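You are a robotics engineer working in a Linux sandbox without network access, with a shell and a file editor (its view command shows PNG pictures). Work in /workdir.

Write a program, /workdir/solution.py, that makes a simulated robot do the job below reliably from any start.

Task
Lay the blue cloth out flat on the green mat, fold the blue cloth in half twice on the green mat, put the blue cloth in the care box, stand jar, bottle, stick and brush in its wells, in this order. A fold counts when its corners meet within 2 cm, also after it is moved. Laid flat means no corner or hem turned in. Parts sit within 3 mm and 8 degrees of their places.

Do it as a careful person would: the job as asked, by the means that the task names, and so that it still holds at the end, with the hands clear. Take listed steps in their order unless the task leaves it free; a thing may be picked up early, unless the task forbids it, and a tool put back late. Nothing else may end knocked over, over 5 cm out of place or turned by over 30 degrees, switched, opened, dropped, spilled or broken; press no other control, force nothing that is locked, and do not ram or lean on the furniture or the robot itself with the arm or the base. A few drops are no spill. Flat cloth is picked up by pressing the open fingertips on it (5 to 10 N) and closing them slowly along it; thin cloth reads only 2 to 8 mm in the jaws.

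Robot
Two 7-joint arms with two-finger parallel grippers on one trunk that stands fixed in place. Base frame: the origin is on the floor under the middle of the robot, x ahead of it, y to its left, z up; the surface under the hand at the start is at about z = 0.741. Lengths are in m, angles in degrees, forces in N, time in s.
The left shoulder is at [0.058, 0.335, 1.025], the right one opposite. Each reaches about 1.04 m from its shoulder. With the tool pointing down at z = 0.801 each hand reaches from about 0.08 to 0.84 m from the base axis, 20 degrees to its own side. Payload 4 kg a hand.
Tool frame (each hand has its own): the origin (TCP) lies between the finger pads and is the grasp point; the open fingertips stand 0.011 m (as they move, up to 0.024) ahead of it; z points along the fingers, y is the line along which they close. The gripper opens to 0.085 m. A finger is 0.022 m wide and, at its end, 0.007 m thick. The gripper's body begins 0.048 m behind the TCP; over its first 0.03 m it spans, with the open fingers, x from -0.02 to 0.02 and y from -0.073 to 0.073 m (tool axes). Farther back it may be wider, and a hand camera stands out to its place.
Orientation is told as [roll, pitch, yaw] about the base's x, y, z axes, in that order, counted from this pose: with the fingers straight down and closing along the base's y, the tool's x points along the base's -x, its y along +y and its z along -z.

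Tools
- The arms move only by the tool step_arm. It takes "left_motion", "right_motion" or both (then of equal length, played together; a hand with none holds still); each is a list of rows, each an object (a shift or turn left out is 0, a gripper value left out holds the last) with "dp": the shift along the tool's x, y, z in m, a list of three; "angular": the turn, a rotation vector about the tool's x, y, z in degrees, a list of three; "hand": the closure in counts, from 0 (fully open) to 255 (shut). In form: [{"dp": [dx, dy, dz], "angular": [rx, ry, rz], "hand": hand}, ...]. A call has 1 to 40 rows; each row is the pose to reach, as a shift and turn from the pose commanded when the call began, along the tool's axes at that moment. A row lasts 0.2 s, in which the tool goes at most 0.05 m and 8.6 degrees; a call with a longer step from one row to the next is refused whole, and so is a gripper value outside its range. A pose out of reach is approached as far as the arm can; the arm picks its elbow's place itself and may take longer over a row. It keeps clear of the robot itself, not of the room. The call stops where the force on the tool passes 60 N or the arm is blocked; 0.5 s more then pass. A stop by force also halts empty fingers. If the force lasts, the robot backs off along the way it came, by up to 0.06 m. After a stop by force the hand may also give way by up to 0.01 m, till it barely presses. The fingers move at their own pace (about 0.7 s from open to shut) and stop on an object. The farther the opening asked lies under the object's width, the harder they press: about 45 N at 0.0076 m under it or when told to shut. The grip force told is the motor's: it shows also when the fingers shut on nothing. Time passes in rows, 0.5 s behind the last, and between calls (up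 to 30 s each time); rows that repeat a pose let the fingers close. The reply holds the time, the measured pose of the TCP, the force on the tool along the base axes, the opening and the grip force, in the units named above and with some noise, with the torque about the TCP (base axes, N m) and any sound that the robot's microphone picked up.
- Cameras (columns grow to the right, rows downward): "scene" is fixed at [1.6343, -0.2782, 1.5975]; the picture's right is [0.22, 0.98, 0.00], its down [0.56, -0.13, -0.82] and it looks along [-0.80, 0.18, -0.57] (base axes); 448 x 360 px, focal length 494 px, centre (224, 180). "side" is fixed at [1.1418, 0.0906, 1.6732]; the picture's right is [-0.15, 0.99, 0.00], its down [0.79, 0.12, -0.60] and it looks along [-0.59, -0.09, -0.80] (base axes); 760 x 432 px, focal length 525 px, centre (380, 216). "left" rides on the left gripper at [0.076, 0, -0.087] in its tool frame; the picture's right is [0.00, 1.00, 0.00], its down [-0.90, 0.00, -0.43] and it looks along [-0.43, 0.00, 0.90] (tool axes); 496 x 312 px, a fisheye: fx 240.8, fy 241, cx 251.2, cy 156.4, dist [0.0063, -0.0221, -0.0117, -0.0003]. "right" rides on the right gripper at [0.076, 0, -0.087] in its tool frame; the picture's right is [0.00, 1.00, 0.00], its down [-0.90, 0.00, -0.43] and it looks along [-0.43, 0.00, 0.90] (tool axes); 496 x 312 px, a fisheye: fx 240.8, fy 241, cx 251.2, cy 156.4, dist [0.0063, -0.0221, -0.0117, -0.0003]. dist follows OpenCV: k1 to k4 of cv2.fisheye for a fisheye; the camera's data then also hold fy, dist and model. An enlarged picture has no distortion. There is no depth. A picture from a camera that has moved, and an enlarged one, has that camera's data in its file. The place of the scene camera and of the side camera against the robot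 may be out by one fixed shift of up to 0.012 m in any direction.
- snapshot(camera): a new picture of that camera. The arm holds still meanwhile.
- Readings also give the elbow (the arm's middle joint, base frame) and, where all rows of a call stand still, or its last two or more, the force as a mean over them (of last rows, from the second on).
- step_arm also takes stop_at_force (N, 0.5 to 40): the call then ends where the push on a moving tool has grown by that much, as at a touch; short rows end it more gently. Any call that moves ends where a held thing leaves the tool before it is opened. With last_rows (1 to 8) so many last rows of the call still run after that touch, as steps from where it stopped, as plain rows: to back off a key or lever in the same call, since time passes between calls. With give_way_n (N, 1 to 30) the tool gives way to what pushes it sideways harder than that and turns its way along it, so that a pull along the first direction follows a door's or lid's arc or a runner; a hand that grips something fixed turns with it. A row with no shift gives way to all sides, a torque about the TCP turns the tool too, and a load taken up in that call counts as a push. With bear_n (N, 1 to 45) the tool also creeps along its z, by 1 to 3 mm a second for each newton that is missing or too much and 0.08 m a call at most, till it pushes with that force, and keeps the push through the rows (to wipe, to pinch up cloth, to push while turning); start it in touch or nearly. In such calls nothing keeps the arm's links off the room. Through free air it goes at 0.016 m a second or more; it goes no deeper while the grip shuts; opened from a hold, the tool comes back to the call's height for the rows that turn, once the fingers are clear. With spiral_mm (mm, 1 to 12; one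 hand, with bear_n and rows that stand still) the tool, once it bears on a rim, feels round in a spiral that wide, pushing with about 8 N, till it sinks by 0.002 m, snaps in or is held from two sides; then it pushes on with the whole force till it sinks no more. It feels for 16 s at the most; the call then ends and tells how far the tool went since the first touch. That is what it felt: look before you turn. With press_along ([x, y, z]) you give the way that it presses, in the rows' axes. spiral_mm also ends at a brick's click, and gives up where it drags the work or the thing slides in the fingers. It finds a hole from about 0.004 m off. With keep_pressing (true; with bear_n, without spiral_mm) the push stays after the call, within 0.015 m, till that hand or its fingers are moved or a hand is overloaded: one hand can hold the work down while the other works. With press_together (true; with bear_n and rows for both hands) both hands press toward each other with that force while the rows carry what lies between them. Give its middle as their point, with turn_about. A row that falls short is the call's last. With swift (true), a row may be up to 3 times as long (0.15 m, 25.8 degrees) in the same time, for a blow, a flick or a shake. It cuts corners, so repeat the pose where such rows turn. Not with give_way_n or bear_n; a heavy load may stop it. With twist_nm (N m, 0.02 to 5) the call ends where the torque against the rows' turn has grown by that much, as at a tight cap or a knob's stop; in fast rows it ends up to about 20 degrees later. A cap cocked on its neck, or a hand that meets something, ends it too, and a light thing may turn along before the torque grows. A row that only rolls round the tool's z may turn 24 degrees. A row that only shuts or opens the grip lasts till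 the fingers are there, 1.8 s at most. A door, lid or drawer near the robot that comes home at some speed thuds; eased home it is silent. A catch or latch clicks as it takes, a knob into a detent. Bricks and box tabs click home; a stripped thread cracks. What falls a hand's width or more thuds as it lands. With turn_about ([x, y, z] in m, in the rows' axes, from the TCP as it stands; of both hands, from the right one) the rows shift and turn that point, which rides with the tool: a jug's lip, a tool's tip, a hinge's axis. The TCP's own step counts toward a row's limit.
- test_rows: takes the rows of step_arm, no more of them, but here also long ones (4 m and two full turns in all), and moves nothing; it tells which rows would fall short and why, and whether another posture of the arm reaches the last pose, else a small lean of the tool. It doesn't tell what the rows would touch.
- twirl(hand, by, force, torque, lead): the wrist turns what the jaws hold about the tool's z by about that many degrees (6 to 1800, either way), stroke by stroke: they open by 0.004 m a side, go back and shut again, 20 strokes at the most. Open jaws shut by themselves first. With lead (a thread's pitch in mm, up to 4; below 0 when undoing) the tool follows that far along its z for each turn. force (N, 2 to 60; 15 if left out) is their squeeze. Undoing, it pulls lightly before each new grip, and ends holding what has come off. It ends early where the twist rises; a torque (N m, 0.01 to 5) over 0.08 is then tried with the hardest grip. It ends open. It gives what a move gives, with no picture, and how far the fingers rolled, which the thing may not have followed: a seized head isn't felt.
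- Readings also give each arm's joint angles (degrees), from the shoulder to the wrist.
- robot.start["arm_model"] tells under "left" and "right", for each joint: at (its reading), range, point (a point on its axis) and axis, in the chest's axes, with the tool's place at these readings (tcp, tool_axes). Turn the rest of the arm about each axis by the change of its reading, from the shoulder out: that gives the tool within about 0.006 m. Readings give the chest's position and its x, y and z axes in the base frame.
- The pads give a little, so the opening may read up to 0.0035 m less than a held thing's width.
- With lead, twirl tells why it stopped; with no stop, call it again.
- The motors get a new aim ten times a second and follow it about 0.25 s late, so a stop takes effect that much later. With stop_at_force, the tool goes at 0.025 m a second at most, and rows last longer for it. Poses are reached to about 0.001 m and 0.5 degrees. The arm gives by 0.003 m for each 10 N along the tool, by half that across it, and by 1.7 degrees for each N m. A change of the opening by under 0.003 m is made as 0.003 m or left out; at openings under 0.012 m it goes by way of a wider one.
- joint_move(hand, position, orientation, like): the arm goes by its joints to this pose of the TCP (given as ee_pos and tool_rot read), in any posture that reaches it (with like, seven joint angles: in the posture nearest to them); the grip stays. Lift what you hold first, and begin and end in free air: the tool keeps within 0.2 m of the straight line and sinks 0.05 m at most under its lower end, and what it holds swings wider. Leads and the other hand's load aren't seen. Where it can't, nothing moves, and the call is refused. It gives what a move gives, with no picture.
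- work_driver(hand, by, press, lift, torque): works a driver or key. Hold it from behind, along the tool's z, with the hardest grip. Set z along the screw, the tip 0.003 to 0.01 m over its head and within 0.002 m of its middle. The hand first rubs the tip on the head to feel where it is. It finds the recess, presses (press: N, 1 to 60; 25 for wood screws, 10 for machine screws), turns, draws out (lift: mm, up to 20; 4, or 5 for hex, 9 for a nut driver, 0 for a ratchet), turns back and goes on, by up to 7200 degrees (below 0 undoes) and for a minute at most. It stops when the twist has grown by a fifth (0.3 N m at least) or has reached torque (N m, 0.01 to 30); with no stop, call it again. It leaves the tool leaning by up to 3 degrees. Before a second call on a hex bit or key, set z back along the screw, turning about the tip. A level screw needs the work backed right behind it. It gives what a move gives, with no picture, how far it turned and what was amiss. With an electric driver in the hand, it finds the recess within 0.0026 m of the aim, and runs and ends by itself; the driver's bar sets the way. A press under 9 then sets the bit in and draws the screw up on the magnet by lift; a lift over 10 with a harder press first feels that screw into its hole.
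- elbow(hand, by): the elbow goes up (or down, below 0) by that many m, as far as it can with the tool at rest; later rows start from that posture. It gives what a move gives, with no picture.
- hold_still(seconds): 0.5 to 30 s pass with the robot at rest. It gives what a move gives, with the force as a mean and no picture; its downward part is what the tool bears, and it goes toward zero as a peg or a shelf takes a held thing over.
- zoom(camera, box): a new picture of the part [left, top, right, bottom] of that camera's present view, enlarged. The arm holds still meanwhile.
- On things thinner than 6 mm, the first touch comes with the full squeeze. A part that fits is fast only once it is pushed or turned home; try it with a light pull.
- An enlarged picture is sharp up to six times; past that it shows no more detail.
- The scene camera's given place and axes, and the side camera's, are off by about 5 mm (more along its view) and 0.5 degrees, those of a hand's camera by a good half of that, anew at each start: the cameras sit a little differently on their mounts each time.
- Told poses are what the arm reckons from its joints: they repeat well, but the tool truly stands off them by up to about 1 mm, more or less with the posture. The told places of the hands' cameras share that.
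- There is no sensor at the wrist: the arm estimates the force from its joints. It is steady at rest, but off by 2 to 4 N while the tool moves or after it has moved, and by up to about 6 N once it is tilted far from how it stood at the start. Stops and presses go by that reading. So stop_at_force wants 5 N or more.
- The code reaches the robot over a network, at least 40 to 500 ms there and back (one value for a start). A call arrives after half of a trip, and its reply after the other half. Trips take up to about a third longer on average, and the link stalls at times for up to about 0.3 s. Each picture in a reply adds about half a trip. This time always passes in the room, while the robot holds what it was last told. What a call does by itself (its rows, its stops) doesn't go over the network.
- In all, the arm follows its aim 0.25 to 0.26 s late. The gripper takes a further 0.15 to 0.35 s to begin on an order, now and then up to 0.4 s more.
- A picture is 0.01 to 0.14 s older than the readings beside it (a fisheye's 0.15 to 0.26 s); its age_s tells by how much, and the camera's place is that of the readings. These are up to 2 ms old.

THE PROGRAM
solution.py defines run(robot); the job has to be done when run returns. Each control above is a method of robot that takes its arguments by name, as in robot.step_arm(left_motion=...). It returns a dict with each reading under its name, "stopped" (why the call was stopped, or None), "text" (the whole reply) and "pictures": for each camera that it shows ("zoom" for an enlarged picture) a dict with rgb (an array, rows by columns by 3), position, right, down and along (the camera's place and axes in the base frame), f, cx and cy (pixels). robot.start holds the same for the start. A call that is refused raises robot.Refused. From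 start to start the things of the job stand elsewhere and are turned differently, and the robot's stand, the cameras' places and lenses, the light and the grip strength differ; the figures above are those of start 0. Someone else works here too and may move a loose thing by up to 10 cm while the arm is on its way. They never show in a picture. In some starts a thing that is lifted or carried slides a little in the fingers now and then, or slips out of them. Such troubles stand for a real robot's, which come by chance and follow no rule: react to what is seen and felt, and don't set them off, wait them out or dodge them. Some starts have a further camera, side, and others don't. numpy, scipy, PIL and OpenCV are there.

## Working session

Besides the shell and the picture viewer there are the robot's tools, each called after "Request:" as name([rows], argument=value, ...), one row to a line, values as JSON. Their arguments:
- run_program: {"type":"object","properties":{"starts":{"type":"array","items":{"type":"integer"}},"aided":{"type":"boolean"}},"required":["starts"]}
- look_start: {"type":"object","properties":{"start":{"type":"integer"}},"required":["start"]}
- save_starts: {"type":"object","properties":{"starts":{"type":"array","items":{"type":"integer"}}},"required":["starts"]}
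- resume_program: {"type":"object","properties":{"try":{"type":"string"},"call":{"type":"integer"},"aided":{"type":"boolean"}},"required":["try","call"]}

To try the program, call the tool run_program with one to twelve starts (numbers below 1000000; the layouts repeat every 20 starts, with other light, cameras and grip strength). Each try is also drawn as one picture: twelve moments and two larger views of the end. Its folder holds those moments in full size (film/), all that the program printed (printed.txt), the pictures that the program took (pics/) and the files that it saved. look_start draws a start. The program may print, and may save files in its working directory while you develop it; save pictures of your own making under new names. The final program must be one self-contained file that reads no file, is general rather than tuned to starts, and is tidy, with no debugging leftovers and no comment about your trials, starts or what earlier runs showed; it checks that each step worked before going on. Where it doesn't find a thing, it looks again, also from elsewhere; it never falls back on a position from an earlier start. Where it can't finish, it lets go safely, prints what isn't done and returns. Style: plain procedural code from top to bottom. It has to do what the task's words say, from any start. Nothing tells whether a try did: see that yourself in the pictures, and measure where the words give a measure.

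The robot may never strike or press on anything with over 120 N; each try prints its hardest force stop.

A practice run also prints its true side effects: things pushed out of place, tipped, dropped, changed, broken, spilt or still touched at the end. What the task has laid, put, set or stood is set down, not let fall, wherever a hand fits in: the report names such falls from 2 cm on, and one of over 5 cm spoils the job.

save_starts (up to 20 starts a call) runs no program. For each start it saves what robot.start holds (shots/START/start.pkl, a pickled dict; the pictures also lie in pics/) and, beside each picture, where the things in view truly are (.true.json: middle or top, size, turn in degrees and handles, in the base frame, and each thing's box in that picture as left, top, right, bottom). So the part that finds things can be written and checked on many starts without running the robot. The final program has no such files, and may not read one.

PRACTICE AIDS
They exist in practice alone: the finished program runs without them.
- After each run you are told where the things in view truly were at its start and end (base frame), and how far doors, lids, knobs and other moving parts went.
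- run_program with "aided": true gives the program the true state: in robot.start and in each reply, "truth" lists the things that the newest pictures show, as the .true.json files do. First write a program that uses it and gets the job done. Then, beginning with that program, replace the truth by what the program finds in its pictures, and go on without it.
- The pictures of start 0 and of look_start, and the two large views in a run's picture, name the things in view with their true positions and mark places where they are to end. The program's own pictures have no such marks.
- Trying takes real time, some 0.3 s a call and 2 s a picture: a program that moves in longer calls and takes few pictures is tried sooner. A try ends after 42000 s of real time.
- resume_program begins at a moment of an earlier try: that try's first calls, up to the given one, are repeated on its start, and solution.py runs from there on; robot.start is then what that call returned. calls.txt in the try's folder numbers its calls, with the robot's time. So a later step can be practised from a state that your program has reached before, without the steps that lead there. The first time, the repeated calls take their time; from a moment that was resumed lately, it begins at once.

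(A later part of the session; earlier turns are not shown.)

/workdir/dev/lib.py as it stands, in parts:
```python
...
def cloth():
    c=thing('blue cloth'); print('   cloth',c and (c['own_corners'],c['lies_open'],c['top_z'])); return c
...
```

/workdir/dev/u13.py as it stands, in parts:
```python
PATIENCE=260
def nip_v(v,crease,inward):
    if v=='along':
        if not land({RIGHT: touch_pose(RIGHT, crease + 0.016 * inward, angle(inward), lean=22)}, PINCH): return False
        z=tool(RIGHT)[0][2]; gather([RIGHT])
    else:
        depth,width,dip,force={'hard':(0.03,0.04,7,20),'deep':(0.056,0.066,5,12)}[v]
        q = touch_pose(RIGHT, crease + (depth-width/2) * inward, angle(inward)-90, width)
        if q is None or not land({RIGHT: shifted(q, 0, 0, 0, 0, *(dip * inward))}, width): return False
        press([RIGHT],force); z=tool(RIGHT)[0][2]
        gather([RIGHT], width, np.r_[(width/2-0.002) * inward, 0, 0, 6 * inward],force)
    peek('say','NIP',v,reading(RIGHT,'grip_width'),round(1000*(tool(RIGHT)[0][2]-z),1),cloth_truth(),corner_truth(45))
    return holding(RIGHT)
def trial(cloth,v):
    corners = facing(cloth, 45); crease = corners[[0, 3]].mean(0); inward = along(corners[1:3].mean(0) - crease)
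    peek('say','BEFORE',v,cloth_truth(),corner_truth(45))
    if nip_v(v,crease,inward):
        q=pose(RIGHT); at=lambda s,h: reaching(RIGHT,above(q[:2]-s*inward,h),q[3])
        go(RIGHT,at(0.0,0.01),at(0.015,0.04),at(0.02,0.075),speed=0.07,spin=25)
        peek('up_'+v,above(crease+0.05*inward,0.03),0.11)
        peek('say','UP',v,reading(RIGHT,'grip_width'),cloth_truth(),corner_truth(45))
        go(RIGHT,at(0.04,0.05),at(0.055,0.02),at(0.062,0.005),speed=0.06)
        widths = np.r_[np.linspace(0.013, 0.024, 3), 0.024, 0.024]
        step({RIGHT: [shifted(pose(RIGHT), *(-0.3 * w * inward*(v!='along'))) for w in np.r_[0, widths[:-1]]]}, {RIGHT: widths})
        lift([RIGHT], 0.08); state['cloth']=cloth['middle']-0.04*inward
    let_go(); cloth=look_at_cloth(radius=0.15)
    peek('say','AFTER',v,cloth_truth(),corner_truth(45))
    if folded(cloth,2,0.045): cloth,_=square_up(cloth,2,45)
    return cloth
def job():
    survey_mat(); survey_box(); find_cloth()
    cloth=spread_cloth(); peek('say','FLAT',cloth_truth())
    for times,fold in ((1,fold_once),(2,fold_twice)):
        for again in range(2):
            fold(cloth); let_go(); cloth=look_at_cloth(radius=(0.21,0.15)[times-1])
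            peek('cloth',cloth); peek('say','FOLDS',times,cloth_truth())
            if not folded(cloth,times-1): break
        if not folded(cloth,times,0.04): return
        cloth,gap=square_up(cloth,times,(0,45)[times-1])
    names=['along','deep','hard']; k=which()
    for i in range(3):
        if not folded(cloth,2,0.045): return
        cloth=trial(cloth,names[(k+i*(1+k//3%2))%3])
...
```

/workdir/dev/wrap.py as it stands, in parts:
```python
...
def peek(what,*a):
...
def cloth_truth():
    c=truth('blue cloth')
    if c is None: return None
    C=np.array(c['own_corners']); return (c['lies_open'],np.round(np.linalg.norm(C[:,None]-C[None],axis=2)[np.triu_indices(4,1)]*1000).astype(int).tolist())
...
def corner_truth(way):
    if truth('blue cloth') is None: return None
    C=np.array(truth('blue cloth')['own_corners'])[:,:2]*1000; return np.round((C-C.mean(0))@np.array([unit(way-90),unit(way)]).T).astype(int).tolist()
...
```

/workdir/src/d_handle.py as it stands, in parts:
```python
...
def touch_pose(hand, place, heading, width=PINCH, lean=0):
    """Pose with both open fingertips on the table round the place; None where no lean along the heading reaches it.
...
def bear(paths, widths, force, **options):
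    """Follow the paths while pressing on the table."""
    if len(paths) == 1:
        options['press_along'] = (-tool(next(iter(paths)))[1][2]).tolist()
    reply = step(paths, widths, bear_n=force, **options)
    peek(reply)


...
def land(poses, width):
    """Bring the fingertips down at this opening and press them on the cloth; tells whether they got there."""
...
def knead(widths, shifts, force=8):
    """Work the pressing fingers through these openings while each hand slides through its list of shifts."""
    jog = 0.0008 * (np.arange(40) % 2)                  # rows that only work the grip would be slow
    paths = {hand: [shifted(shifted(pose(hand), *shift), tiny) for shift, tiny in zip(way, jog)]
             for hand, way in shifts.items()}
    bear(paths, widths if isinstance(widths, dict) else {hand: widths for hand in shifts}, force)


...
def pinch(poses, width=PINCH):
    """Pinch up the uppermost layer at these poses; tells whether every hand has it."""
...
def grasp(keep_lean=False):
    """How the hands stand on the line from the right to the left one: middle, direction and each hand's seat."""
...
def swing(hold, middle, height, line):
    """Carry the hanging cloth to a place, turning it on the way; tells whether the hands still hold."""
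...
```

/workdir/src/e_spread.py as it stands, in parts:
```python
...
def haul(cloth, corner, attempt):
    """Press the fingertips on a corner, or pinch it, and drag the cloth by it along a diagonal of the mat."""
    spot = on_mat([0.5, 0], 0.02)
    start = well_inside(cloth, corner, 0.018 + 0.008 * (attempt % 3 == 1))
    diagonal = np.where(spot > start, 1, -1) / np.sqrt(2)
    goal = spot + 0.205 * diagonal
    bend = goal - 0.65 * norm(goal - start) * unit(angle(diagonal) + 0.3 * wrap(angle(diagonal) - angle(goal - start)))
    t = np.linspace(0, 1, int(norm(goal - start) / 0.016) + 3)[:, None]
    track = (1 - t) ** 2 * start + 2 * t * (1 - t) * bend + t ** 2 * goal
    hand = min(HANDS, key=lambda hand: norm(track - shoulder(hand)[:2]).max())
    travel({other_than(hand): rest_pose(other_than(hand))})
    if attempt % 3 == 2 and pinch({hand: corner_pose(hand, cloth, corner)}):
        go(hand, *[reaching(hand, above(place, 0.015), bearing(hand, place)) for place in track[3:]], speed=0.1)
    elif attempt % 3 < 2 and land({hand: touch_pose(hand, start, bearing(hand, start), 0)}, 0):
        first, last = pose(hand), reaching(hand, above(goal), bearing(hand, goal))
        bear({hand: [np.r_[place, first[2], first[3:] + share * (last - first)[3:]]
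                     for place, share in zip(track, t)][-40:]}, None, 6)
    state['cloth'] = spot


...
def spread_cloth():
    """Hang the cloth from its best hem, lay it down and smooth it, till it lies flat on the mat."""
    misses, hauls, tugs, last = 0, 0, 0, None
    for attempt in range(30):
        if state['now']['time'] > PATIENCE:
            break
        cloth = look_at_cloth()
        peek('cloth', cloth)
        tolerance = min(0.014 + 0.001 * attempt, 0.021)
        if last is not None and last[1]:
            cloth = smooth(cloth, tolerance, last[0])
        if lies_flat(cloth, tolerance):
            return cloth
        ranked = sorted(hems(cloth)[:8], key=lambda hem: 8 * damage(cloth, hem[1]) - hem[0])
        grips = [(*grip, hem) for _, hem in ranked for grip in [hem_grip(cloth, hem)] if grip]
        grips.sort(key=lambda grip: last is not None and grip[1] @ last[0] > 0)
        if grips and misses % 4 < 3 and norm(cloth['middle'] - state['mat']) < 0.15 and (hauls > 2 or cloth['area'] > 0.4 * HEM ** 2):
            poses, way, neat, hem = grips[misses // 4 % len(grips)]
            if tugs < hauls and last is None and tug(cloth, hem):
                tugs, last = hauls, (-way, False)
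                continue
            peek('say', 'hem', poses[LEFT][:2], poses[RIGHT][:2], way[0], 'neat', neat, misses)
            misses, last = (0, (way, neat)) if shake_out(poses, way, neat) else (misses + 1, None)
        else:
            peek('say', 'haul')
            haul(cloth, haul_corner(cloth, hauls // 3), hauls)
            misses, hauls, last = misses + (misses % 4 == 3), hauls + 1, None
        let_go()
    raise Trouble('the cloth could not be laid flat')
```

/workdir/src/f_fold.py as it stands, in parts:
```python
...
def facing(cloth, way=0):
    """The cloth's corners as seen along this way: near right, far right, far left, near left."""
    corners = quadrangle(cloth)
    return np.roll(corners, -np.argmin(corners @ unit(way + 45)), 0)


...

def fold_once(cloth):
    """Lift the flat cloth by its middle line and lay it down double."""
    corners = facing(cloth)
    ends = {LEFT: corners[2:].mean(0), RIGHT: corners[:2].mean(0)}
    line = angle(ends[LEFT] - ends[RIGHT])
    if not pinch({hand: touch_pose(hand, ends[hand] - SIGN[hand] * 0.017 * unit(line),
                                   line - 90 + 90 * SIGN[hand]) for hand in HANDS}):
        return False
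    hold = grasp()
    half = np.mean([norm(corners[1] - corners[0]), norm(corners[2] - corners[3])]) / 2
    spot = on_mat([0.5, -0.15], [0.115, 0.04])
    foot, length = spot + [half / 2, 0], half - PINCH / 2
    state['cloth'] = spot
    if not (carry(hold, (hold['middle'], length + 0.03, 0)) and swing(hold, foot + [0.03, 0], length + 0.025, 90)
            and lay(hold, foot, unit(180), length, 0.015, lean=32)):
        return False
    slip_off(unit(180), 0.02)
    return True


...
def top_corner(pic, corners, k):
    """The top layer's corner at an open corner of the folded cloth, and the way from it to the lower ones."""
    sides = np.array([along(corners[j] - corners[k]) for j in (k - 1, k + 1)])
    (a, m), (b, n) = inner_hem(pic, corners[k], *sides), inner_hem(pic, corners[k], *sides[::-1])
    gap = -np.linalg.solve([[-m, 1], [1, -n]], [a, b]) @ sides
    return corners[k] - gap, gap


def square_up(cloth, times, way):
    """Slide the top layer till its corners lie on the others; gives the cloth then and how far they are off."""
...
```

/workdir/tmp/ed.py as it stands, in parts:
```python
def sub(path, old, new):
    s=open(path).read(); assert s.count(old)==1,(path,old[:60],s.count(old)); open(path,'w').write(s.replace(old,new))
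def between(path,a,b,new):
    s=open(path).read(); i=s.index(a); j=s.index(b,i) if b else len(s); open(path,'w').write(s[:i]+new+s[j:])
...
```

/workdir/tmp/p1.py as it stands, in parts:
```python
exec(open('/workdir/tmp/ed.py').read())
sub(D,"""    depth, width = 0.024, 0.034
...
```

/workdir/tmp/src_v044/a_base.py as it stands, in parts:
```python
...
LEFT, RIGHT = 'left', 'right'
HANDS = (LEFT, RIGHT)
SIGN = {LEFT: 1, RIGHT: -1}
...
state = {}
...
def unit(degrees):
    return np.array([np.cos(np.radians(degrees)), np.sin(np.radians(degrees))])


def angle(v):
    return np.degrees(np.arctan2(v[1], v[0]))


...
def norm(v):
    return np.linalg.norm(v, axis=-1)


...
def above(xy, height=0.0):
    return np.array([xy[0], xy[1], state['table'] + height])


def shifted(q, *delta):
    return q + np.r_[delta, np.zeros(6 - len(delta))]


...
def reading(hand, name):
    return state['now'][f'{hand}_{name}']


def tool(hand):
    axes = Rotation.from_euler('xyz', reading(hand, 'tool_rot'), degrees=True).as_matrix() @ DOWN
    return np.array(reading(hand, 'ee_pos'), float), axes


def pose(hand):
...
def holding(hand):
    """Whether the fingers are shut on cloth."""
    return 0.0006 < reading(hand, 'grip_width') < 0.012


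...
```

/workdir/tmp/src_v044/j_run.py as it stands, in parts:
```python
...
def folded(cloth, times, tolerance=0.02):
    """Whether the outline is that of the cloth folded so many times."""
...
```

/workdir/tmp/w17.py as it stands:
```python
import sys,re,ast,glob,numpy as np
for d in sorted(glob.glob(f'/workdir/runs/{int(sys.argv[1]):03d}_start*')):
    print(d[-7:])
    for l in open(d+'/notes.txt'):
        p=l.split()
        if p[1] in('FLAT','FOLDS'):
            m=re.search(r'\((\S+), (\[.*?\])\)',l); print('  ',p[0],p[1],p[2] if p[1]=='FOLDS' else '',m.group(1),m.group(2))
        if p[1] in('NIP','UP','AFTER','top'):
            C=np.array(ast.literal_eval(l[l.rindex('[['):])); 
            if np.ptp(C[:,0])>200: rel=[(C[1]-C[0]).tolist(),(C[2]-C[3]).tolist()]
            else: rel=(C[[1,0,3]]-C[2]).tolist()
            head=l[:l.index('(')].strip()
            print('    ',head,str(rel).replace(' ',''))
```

View /workdir/tmp/t.png

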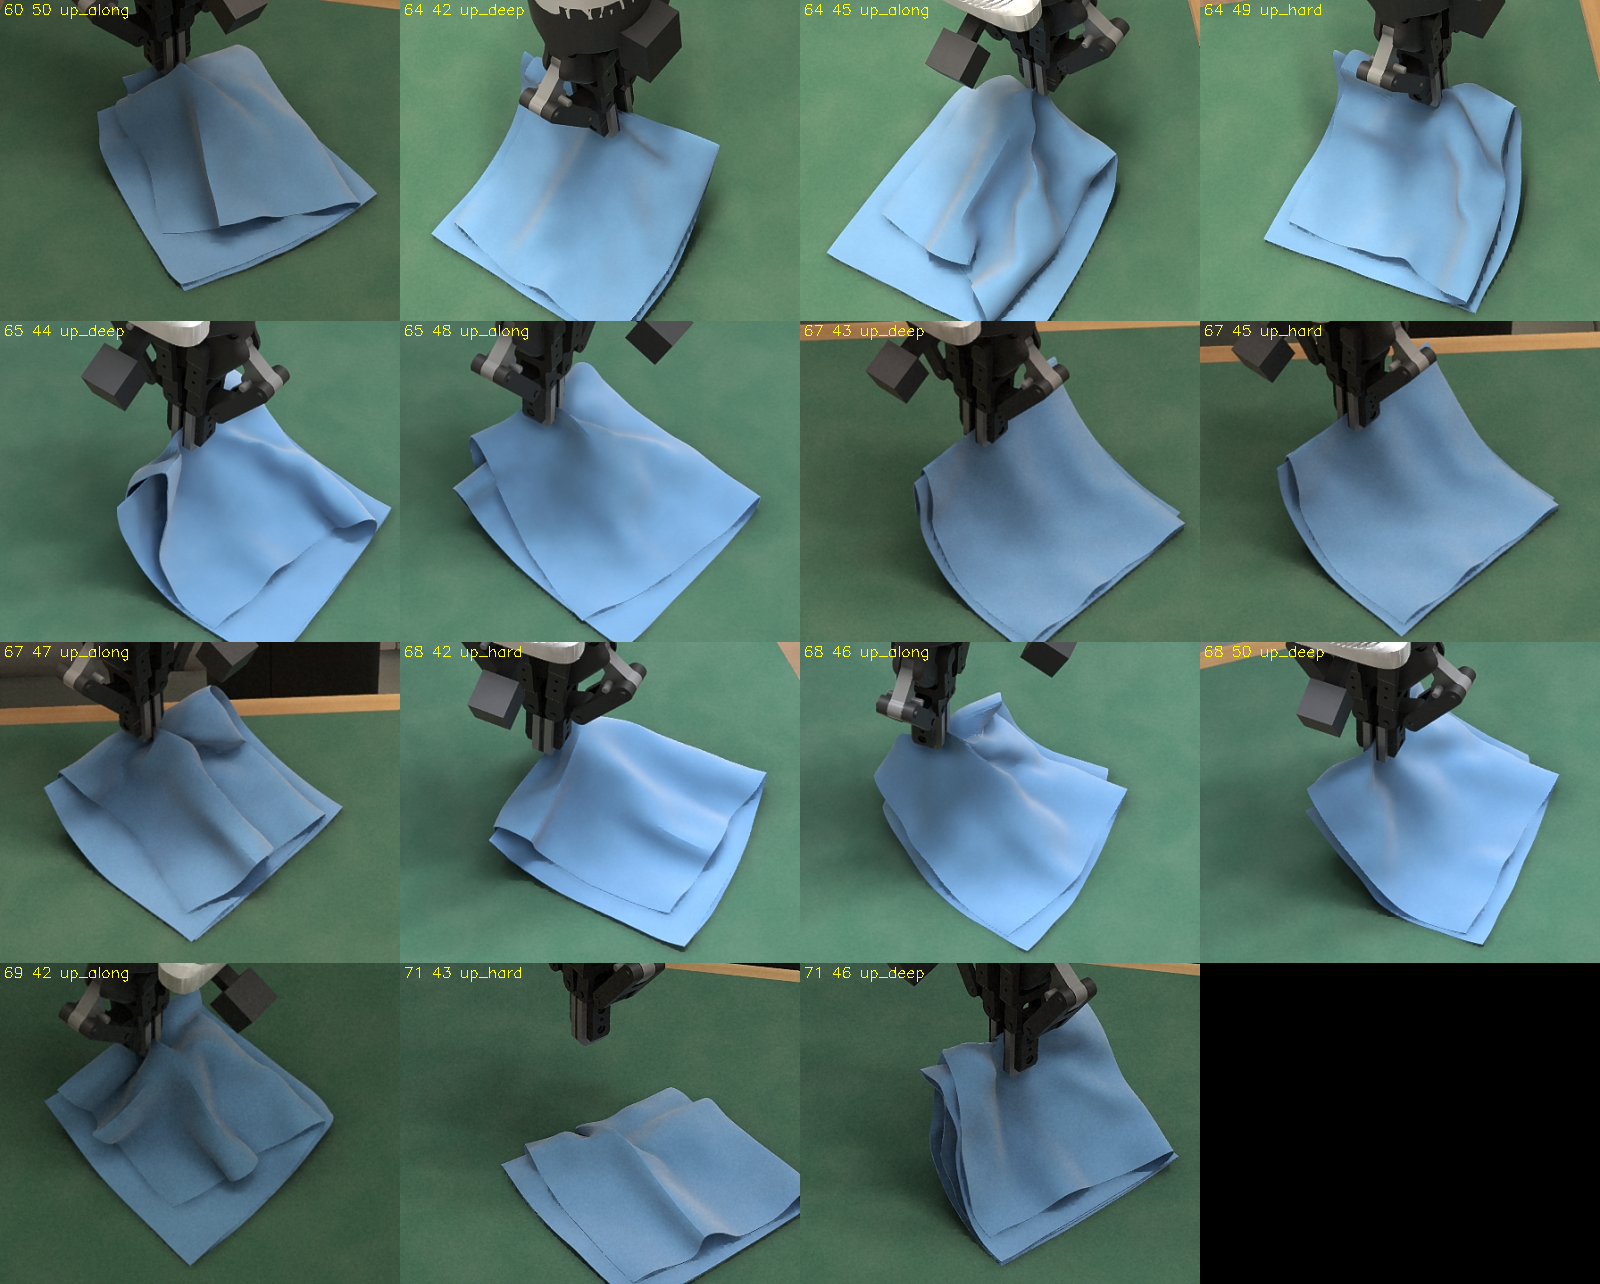

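```bash
cd /workdir
grep -n "def begin" -A12 src/b_survey.py
cat > tmp/p2.py <<'EOF'
exec(open('/workdir/tmp/ed.py').read())
between(F,"def fold_once(","    hold = grasp()\n",'''def fold_once(cloth):
    """Lift the flat cloth by its middle line and lay it down double."""
    corners = facing(cloth)
    longest = norm(corners - np.roll(corners, 1, 0)).max()
    ends = {}
    for hand, (near, far) in {LEFT: corners[[3, 2]], RIGHT: corners[[0, 1]]}.items():
        slack = longest - norm(far - near)                  # it lies behind the hem by which the cloth was hung
        ends[hand] = (near + far) / 2 + slack / 2 * state['hung by'] + [0.002 + 0.002 * SIGN[hand], 0]
    line, empty = angle(ends[LEFT] - ends[RIGHT]), HANDS
    for inset in (0.017, 0.022, 0.028):
        if empty:
            pinch({hand: touch_pose(hand, ends[hand] - SIGN[hand] * inset * unit(line), line - 90 + 90 * SIGN[hand])
                   for hand in empty})
            empty = [hand for hand in HANDS if not holding(hand)]
    if empty:
        return False
''')
sub(E,"    state['cloth'] = spot\n    if not (swing(hold, [np.clip","    state['cloth'], state['hung by'] = spot, way\n    if not (swing(hold, [np.clip")
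sub(E,"    misses, hauls, tugs, last = 0, 0, 0, None\n","    misses, hauls, tugs, last = 0, 0, 0, None\n    state['hung by'] = np.zeros(2)\n")
EOF
python3 tmp/p2.py
python3 - <<'EOF'
s=open('/workdir/dev/u13.py').read()
i=s.index("def nip_v"); j=s.index("def trial")
s=s[:i]+'''def nip_v(v,crease,inward):
    draw,dip,force={'A':(0.007,3,6),'B':(0.011,3,6),'C':(0.009,0,8)}[v]; width=0.04
    q = touch_pose(RIGHT, crease + 0.012 * inward, angle(inward)-90, width)
    if q is None or not land({RIGHT: shifted(q, 0, 0, 0, 0, *(dip * inward))}, width): return False
    z=tool(RIGHT)[0][2]; start=pose(RIGHT)
    bear({RIGHT: [shifted(start, *(share * draw * inward)) for share in (0.3, 0.7, 1, 1, 1)]}, None, force)
    peek('say','DRAWN',v,round(1000*(pose(RIGHT)-start)[:2]@inward,1),cloth_truth(),corner_truth(45))
    peek('heel', above(crease+0.015*inward), 0.05, RIGHT)
    widths = np.r_[np.linspace(width, 0.013, 5)[1:], 0, 0, 0]; start=pose(RIGHT)
    knead(widths, {RIGHT: np.outer((width - np.maximum(widths,0.004)) / 2 * 1.1, inward)}, force)
    if reading(RIGHT, 'grip_width') > 0.012: knead([0.013, 0, 0], {RIGHT: np.zeros((3, 2))})
    peek('say','NIP',v,reading(RIGHT,'grip_width'),round(1000*(tool(RIGHT)[0][2]-z),1),round(1000*(pose(RIGHT)-start)[:2]@inward,1),cloth_truth(),corner_truth(45))
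    peek('heel', above(crease+0.03*inward), 0.05, RIGHT)
    return holding(RIGHT)
'''+s[j:]
s=s.replace("names=['along','deep','hard']","names='ABC'").replace("if folded(cloth,2,0.045): cloth,_=square_up(cloth,2,45)","peek('say','top',top_corner(cloth['pic'],facing(cloth,45),1)[1],cloth_truth(),corner_truth(45))")
s=s.replace("cloth,gap=square_up(cloth,times,(0,45)[times-1])","peek('say','top',top_corner(cloth['pic'],facing(cloth,45*(times-1)),1)[1],cloth_truth(),corner_truth(45*(times-1)))")
open('/workdir/dev/u14.py','w').write(s)
EOF
sed -i "s/in('NIP','UP','AFTER','top')/in('DRAWN','NIP','UP','AFTER','top')/" tmp/w17.py
bash dev/mk.sh dev/u14.py; rm -f tmp/notes.txt; for k in 2 10; do python3 dev/fake.py $k 2>&1 | tail -8 | cut -c1-250; done; grep -E "NIP|DRAWN" tmp/notes.txt | cut -c1-60 | head -20
```

```text
7:def begin(robot):
8-    state.update(robot=robot, now=robot.start, table=0.741, chest=np.array(robot.start['chest position']),
9-                 lens={hand: robot.start['pictures'][hand] for hand in HANDS},
10-                 mount={hand: np.zeros(6) for hand in HANDS}, balance={hand: 1 for hand in HANDS},
11-                 mat=np.zeros(2), things={}, done=[])
12-
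13-
14-def find_mat(pics):
15-    """Middle, turn and half side of the mat, from whatever the pictures show of it."""
16-    places = grid([0.6, 0], 0.7, 0.004)
17-    mask = largest(np.any([green(plan(pic, places)) for pic in pics], axis=0))
18-    if mask.sum() * 0.004 ** 2 < 0.08:
19-        return None
1937 solution.py
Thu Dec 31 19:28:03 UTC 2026
calls 105 time 198
calls 117 time 226
147.2 DRAWN C 9.0 (0.28, [93, 268, 134, 182, 80, 218]) [[-10
149.2 NIP C 0.003 0.0 19.8 (0.28, [93, 268, 134, 182, 80, 21
166.2 DRAWN A 7.0 (0.28, [93, 268, 134, 182, 80, 218]) [[-10
168.2 NIP A 0.003 0.0 19.8 (0.28, [93, 268, 134, 182, 80, 21
185.2 DRAWN B 11.0 (0.28, [93, 268, 134, 182, 80, 218]) [[-1
187.2 NIP B 0.003 0.0 19.8 (0.28, [93, 268, 134, 182, 80, 21
175.1 DRAWN B 11.0 (0.28, [99, 265, 112, 168, 58, 196]) [[-1
177.1 NIP B 0.003 0.0 19.8 (0.28, [99, 265, 112, 168, 58, 19
194.1 DRAWN A 7.0 (0.28, [99, 265, 112, 168, 58, 196]) [[-11
196.1 NIP A 0.003 0.0 19.8 (0.28, [99, 265, 112, 168, 58, 19
213.1 DRAWN C 9.0 (0.28, [99, 265, 112, 168, 58, 196]) [[-11
215.1 NIP C 0.003 0.0 19.8 (0.28, [99, 265, 112, 168, 58, 19
```

Request:
run_program(starts=[82,86,98,102,84,89,81,90,94,95,92,96], aided=true)

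```text
start 82: the program ran to its end; ended at 271 s after 169 calls; force stops 0; side effects: none; picture: runs/046_start82/film.png
truly, at the start (base frame, m): blue cloth middle [0.689, 0.198, 0.759], its own corners [[0.575, 0.231, 0.741], [0.663, 0.201, 0.74], [0.843, 0.229, 0.741], [0.653, 0.122, 0.741]], 28% lying open; green mat top [0.56, -0.1, 0.741], turned -90.0 degrees; care box top [0.565, -0.445, 0.746], turned -90.0 degrees; polish jar middle [0.515, 0.188, 0.763], turned 91.0 degrees; dip bottle middle [0.401, 0.339, 0.777], turned 24.0 degrees; rouge stick middle [0.5, 0.245, 0.769], turned 130.0 degrees; dusting brush middle [0.446, 0.227, 0.777], turned -143.0 degrees; walnut care box middle [0.53, -0.445, 0.755], turned -90.0 degrees
truly, at the end (base frame, m): blue cloth middle [0.522, -0.139, 0.745], its own corners [[0.627, -0.138, 0.745], [0.618, -0.138, 0.746], [0.626, -0.145, 0.742], [0.625, -0.144, 0.743]], 25% lying open; green mat top [0.56, -0.1, 0.741], turned -90.0 degrees; care box top [0.565, -0.445, 0.746], turned -90.0 degrees; polish jar middle [0.515, 0.188, 0.763], turned 91.0 degrees; dip bottle middle [0.401, 0.339, 0.777], turned 24.0 degrees; rouge stick middle [0.5, 0.245, 0.769], turned 130.0 degrees; dusting brush middle [0.446, 0.227, 0.777], turned -143.0 degrees; walnut care box middle [0.53, -0.445, 0.755], turned -90.0 degrees

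start 86: the program ran to its end; ended at 334 s after 199 calls; force stops 0; side effects: none; picture: runs/046_start86/film.png
truly, at the start (base frame, m): blue cloth middle [0.674, 0.183, 0.755], its own corners [[0.549, 0.17, 0.743], [0.65, 0.178, 0.741], [0.818, 0.254, 0.741], [0.642, 0.12, 0.741]], 27% lying open; green mat top [0.56, -0.1, 0.741], turned -90.0 degrees; care box top [0.565, -0.445, 0.746], turned -90.0 degrees; polish jar middle [0.378, 0.197, 0.763], turned -167.0 degrees; dip bottle middle [0.388, 0.259, 0.777], turned -66.0 degrees; rouge stick middle [0.548, 0.151, 0.769], turned 75.0 degrees; dusting brush middle [0.593, 0.341, 0.777], turned 109.0 degrees; walnut care box middle [0.53, -0.445, 0.755], turned -90.0 degrees
truly, at the end (base frame, m): blue cloth middle [0.508, -0.159, 0.745], its own corners [[0.615, -0.152, 0.744], [0.605, -0.153, 0.745], [0.613, -0.157, 0.742], [0.613, -0.152, 0.742]], 26% lying open; green mat top [0.56, -0.1, 0.741], turned -90.0 degrees; care box top [0.565, -0.445, 0.746], turned -90.0 degrees; polish jar middle [0.378, 0.197, 0.763], turned -167.0 degrees; dip bottle middle [0.388, 0.259, 0.777], turned -66.0 degrees; rouge stick middle [0.548, 0.151, 0.769], turned 75.0 degrees; dusting brush middle [0.593, 0.341, 0.777], turned 109.0 degrees; walnut care box middle [0.53, -0.445, 0.755], turned -90.0 degrees

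start 98: the program ran to its end; ended at 287 s after 174 calls; force stops 0; side effects: none; picture: runs/046_start98/film.png
truly, at the start (base frame, m): blue cloth middle [0.674, 0.253, 0.756], its own corners [[0.553, 0.274, 0.741], [0.65, 0.244, 0.741], [0.796, 0.306, 0.741], [0.668, 0.153, 0.741]], 27% lying open; green mat top [0.56, -0.1, 0.741], turned -90.0 degrees; care box top [0.565, -0.445, 0.746], turned -90.0 degrees; polish jar middle [0.523, 0.321, 0.763], turned 146.0 degrees; dip bottle middle [0.53, 0.16, 0.777], turned 143.0 degrees; rouge stick middle [0.449, 0.273, 0.769], turned 174.0 degrees; dusting brush middle [0.38, 0.194, 0.777], turned -115.0 degrees
truly, at the end (base frame, m): blue cloth middle [0.518, -0.145, 0.745], its own corners [[0.625, -0.146, 0.746], [0.619, -0.138, 0.747], [0.621, -0.153, 0.742], [0.622, -0.149, 0.742]], 24% lying open; green mat top [0.56, -0.1, 0.741], turned -90.0 degrees; care box top [0.565, -0.445, 0.746], turned -90.0 degrees; polish jar middle [0.523, 0.321, 0.763], turned 146.0 degrees; dip bottle middle [0.53, 0.16, 0.777], turned 143.0 degrees; rouge stick middle [0.449, 0.273, 0.769], turned 174.0 degrees; dusting brush middle [0.38, 0.194, 0.777], turned -115.0 degrees; walnut care box middle [0.53, -0.445, 0.755], turned -90.0 degrees
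  ! 137.3 spread_fingers/lift stopped in row 3 (left hand): the held thing left the tool; the comman

start 102: the program ran to its end; ended at 294 s after 173 calls; force stops 0; side effects: none; picture: runs/046_start102/film.png
truly, at the start (base frame, m): blue cloth middle [0.689, 0.198, 0.759], its own corners [[0.575, 0.231, 0.741], [0.663, 0.201, 0.74], [0.843, 0.229, 0.741], [0.653, 0.122, 0.741]], 28% lying open; green mat top [0.56, -0.1, 0.741], turned -90.0 degrees; care box top [0.565, -0.445, 0.746], turned -90.0 degrees; polish jar middle [0.515, 0.188, 0.763], turned 91.0 degrees; dip bottle middle [0.401, 0.339, 0.777], turned 24.0 degrees; rouge stick middle [0.5, 0.245, 0.769], turned 130.0 degrees; dusting brush middle [0.446, 0.227, 0.777], turned -143.0 degrees; walnut care box middle [0.53, -0.445, 0.755], turned -90.0 degrees
truly, at the end (base frame, m): blue cloth middle [0.517, -0.145, 0.745], its own corners [[0.624, -0.127, 0.745], [0.605, -0.135, 0.746], [0.622, -0.134, 0.742], [0.622, -0.129, 0.743]], 26% lying open; green mat top [0.56, -0.1, 0.741], turned -90.0 degrees; care box top [0.565, -0.445, 0.746], turned -90.0 degrees; polish jar middle [0.515, 0.188, 0.763], turned 91.0 degrees; dip bottle middle [0.401, 0.339, 0.777], turned 24.0 degrees; rouge stick middle [0.5, 0.245, 0.769], turned 130.0 degrees; dusting brush middle [0.446, 0.227, 0.777], turned -143.0 degrees; walnut care box middle [0.53, -0.445, 0.755], turned -90.0 degrees

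start 84: the program ran to its end; ended at 303 s after 161 calls; force stops 0; side effects: none; picture: runs/046_start84/film.png
truly, at the start (base frame, m): blue cloth middle [0.75, 0.194, 0.758], its own corners [[0.632, 0.23, 0.741], [0.715, 0.162, 0.741], [0.896, 0.226, 0.741], [0.72, 0.146, 0.741]], 27% lying open; green mat top [0.61, -0.1, 0.741], turned -90.0 degrees; care box top [0.615, -0.445, 0.746], turned -90.0 degrees; polish jar middle [0.516, 0.341, 0.763], turned 37.0 degrees; dip bottle middle [0.445, 0.187, 0.777], turned -8.0 degrees; rouge stick middle [0.426, 0.27, 0.769], turned -152.0 degrees; dusting brush middle [0.559, 0.205, 0.777], turned 16.0 degrees
truly, at the end (base frame, m): blue cloth middle [0.507, -0.142, 0.745], its own corners [[0.621, -0.131, 0.745], [0.589, -0.11, 0.746], [0.605, -0.148, 0.742], [0.616, -0.129, 0.742]], 26% lying open; green mat top [0.61, -0.1, 0.741], turned -90.0 degrees; care box top [0.615, -0.445, 0.746], turned -90.0 degrees; polish jar middle [0.516, 0.341, 0.763], turned 37.0 degrees; dip bottle middle [0.445, 0.187, 0.777], turned -8.0 degrees; rouge stick middle [0.426, 0.27, 0.769], turned -152.0 degrees; dusting brush middle [0.559, 0.205, 0.777], turned 16.0 degrees; walnut care box middle [0.58, -0.445, 0.755], turned -90.0 degrees

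start 89: the program ran to its end; ended at 316 s after 204 calls; force stops 0; side effects: none; picture: runs/046_start89/film.png
truly, at the start (base frame, m): blue cloth middle [0.734, 0.141, 0.758], its own corners [[0.625, 0.186, 0.741], [0.713, 0.167, 0.74], [0.871, 0.124, 0.741], [0.707, 0.061, 0.743]], 24% lying open; green mat top [0.61, -0.15, 0.741], turned -90.0 degrees; care box top [0.615, -0.495, 0.746], turned -90.0 degrees; polish jar middle [0.52, 0.123, 0.763], turned -129.0 degrees; dip bottle middle [0.481, 0.259, 0.777], turned 50.0 degrees; rouge stick middle [0.434, 0.146, 0.769], turned 85.0 degrees; dusting brush middle [0.629, 0.244, 0.777], turned 178.0 degrees; walnut care box middle [0.58, -0.495, 0.755], turned -90.0 degrees
truly, at the end (base frame, m): blue cloth middle [0.512, -0.192, 0.747], its own corners [[0.624, -0.189, 0.744], [0.603, -0.199, 0.744], [0.605, -0.177, 0.742], [0.618, -0.196, 0.742]], 25% lying open; green mat top [0.61, -0.15, 0.741], turned -90.0 degrees; care box top [0.615, -0.495, 0.746], turned -90.0 degrees; polish jar middle [0.52, 0.123, 0.763], turned -129.0 degrees; dip bottle middle [0.481, 0.259, 0.777], turned 50.0 degrees; rouge stick middle [0.434, 0.146, 0.769], turned 85.0 degrees; dusting brush middle [0.629, 0.244, 0.777], turned 178.0 degrees; walnut care box middle [0.58, -0.495, 0.755], turned -90.0 degrees

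start 81: the program ran to its end; ended at 336 s after 188 calls; force stops 0; side effects: none; picture: runs/046_start81/film.png
truly, at the start (base frame, m): blue cloth middle [0.753, 0.34, 0.758], its own corners [[0.637, 0.357, 0.741], [0.737, 0.341, 0.741], [0.877, 0.406, 0.741], [0.726, 0.272, 0.741]], 26% lying open; green mat top [0.61, 0.05, 0.741], turned -90.0 degrees; care box top [0.615, -0.295, 0.746], turned -90.0 degrees; polish jar middle [0.519, 0.359, 0.763], turned 53.0 degrees; dip bottle middle [0.66, 0.492, 0.777], turned -113.0 degrees; rouge stick middle [0.456, 0.497, 0.769], turned 116.0 degrees; dusting brush middle [0.512, 0.42, 0.777], turned 12.0 degrees; walnut care box middle [0.58, -0.295, 0.755], turned -90.0 degrees
truly, at the end (base frame, m): blue cloth middle [0.532, -0.04, 0.746], its own corners [[0.649, -0.042, 0.742], [0.642, -0.043, 0.743], [0.621, -0.034, 0.742], [0.627, -0.025, 0.742]], 28% lying open; green mat top [0.61, 0.05, 0.741], turned -90.0 degrees; care box top [0.615, -0.295, 0.746], turned -90.0 degrees; polish jar middle [0.519, 0.359, 0.763], turned 53.0 degrees; dip bottle middle [0.66, 0.492, 0.777], turned -113.0 degrees; rouge stick middle [0.456, 0.497, 0.769], turned 116.0 degrees; dusting brush middle [0.512, 0.42, 0.777], turned 12.0 degrees; walnut care box middle [0.58, -0.295, 0.755], turned -90.0 degrees
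  ! 246.4 lift_double/lift stopped in row 2 (left hand): the held thing left the tool; the comman

start 90: the program ran to its end; ended at 418 s after 236 calls; force stops 0; side effects: none; picture: runs/046_start90/film.png
truly, at the start (base frame, m): blue cloth middle [0.833, 0.166, 0.76], its own corners [[0.727, 0.224, 0.741], [0.809, 0.17, 0.741], [0.972, 0.124, 0.741], [0.776, 0.123, 0.741]], 28% lying open; green mat top [0.71, -0.1, 0.741], turned -90.0 degrees; care box top [0.715, -0.445, 0.746], turned -90.0 degrees; polish jar middle [0.667, 0.326, 0.763], turned 136.0 degrees; dip bottle middle [0.539, 0.364, 0.777], turned -157.0 degrees; rouge stick middle [0.6, 0.279, 0.769], turned -126.0 degrees; dusting brush middle [0.598, 0.156, 0.777], turned 33.0 degrees; walnut care box middle [0.68, -0.445, 0.755], turned -90.0 degrees
truly, at the end (base frame, m): blue cloth middle [0.586, -0.146, 0.747], its own corners [[0.696, -0.129, 0.743], [0.671, -0.122, 0.745], [0.683, -0.137, 0.742], [0.69, -0.129, 0.742]], 25% lying open; green mat top [0.71, -0.1, 0.741], turned -90.0 degrees; care box top [0.715, -0.445, 0.746], turned -90.0 degrees; polish jar middle [0.667, 0.326, 0.763], turned 136.0 degrees; dip bottle middle [0.539, 0.364, 0.777], turned -157.0 degrees; rouge stick middle [0.6, 0.279, 0.769], turned -126.0 degrees; dusting brush middle [0.598, 0.156, 0.777], turned 33.0 degrees; walnut care box middle [0.68, -0.445, 0.755], turned -90.0 degrees
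  ! 185.4 spread_fingers/lift stopped in row 4 (right hand): the held thing left the tool; the comma 
  ! 201.1 spread_fingers/lift stopped in row 4 (right hand): the held thing left the tool; the comma 
  ! 218.5 spread_fingers/lift stopped in row 4 (right hand): the held thing left the tool; the comma

start 94: the program ran to its end; ended at 266 s after 166 calls; force stops 0; side effects: none; picture: runs/046_start94/film.png
truly, at the start (base frame, m): blue cloth middle [0.784, 0.129, 0.759], its own corners [[0.684, 0.187, 0.741], [0.757, 0.134, 0.741], [0.944, 0.111, 0.741], [0.74, 0.118, 0.755]], 24% lying open; green mat top [0.66, -0.1, 0.741], turned -90.0 degrees; care box top [0.665, -0.445, 0.746], turned -90.0 degrees; polish jar middle [0.49, 0.242, 0.763], turned -56.0 degrees; dip bottle middle [0.589, 0.166, 0.777], turned 71.0 degrees; rouge stick middle [0.728, 0.282, 0.769], turned 176.0 degrees; dusting brush middle [0.498, 0.157, 0.777], turned 17.0 degrees; walnut care box middle [0.63, -0.445, 0.755], turned -90.0 degrees
truly, at the end (base frame, m): blue cloth middle [0.52, -0.153, 0.745], its own corners [[0.629, -0.137, 0.744], [0.609, -0.14, 0.746], [0.625, -0.137, 0.742], [0.62, -0.131, 0.743]], 26% lying open; green mat top [0.66, -0.1, 0.741], turned -90.0 degrees; care box top [0.665, -0.445, 0.746], turned -90.0 degrees; polish jar middle [0.49, 0.242, 0.763], turned -56.0 degrees; dip bottle middle [0.589, 0.166, 0.777], turned 71.0 degrees; rouge stick middle [0.728, 0.282, 0.769], turned 176.0 degrees; dusting brush middle [0.498, 0.157, 0.777], turned 17.0 degrees; walnut care box middle [0.63, -0.445, 0.755], turned -90.0 degrees

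start 95: the program ran to its end; ended at 308 s after 171 calls; force stops 0; side effects: none; picture: runs/046_start95/film.png
truly, at the start (base frame, m): blue cloth middle [0.669, 0.289, 0.757], its own corners [[0.546, 0.298, 0.741], [0.644, 0.286, 0.741], [0.816, 0.35, 0.741], [0.64, 0.222, 0.741]], 27% lying open; green mat top [0.51, 0.0, 0.741], turned -90.0 degrees; care box top [0.515, -0.345, 0.746], turned -90.0 degrees; polish jar middle [0.366, 0.422, 0.763], turned 30.0 degrees; dip bottle middle [0.473, 0.307, 0.777], turned -124.0 degrees; rouge stick middle [0.308, 0.346, 0.769], turned -153.0 degrees; dusting brush middle [0.321, 0.244, 0.777], turned -41.0 degrees
truly, at the end (base frame, m): blue cloth middle [0.468, -0.1, 0.746], its own corners [[0.571, -0.117, 0.745], [0.561, -0.113, 0.746], [0.572, -0.113, 0.742], [0.574, -0.108, 0.742]], 25% lying open; green mat top [0.51, 0.0, 0.741], turned -90.0 degrees; care box top [0.515, -0.345, 0.746], turned -90.0 degrees; polish jar middle [0.366, 0.422, 0.763], turned 30.0 degrees; dip bottle middle [0.473, 0.307, 0.777], turned -124.0 degrees; rouge stick middle [0.308, 0.346, 0.769], turned -153.0 degrees; dusting brush middle [0.321, 0.244, 0.777], turned -41.0 degrees; walnut care box middle [0.48, -0.345, 0.755], turned -90.0 degrees
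  ! 144.0 spread_fingers/lift stopped in row 3 (left hand): the held thing left the tool; the comman

start 92: the program ran to its end; ended at 279 s after 163 calls; force stops 0; side effects: none; picture: runs/046_start92/film.png
truly, at the start (base frame, m): blue cloth middle [0.713, 0.323, 0.759], its own corners [[0.598, 0.373, 0.741], [0.691, 0.337, 0.74], [0.861, 0.322, 0.741], [0.672, 0.295, 0.741]], 27% lying open; green mat top [0.61, 0.0, 0.741], turned -90.0 degrees; care box top [0.615, -0.345, 0.746], turned -90.0 degrees; polish jar middle [0.488, 0.265, 0.763], turned -58.0 degrees; dip bottle middle [0.478, 0.441, 0.777], turned 162.0 degrees; rouge stick middle [0.429, 0.347, 0.769], turned -129.0 degrees; dusting brush middle [0.505, 0.332, 0.777], turned -176.0 degrees
truly, at the end (base frame, m): blue cloth middle [0.521, -0.075, 0.745], its own corners [[0.632, -0.071, 0.747], [0.606, -0.086, 0.753], [0.626, -0.071, 0.742], [0.628, -0.068, 0.742]], 26% lying open; green mat top [0.61, 0.0, 0.741], turned -90.0 degrees; care box top [0.615, -0.345, 0.746], turned -90.0 degrees; polish jar middle [0.488, 0.265, 0.763], turned -58.0 degrees; dip bottle middle [0.478, 0.441, 0.777], turned 162.0 degrees; rouge stick middle [0.429, 0.347, 0.769], turned -129.0 degrees; dusting brush middle [0.505, 0.332, 0.777], turned -176.0 degrees; walnut care box middle [0.58, -0.345, 0.755], turned -90.0 degrees

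start 96: the program ran to its end; ended at 284 s after 171 calls; force stops 0; side effects: none; picture: runs/046_start96/film.png
truly, at the start (base frame, m): blue cloth middle [0.63, 0.254, 0.762], its own corners [[0.535, 0.315, 0.741], [0.631, 0.268, 0.741], [0.769, 0.227, 0.741], [0.576, 0.26, 0.768]], 21% lying open; green mat top [0.51, -0.05, 0.741], turned -90.0 degrees; care box top [0.515, -0.395, 0.746], turned -90.0 degrees; polish jar middle [0.454, 0.294, 0.763], turned -1.0 degrees; dip bottle middle [0.498, 0.218, 0.777], turned 175.0 degrees; rouge stick middle [0.495, 0.349, 0.769], turned 155.0 degrees; dusting brush middle [0.365, 0.316, 0.777], turned 23.0 degrees; walnut care box middle [0.48, -0.395, 0.755], turned -90.0 degrees
truly, at the end (base frame, m): blue cloth middle [0.461, -0.102, 0.745], its own corners [[0.565, -0.116, 0.743], [0.557, -0.107, 0.747], [0.566, -0.106, 0.742], [0.564, -0.104, 0.743]], 25% lying open; green mat top [0.51, -0.05, 0.741], turned -90.0 degrees; care box top [0.515, -0.395, 0.746], turned -90.0 degrees; polish jar middle [0.454, 0.294, 0.763], turned -1.0 degrees; dip bottle middle [0.498, 0.218, 0.777], turned 175.0 degrees; rouge stick middle [0.495, 0.349, 0.769], turned 155.0 degrees; dusting brush middle [0.365, 0.316, 0.777], turned 23.0 degrees; walnut care box middle [0.48, -0.395, 0.755], turned -90.0 degrees
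  ! 133.1 spread_fingers/lift stopped in row 3 (right hand): the held thing left the tool; the comma
```

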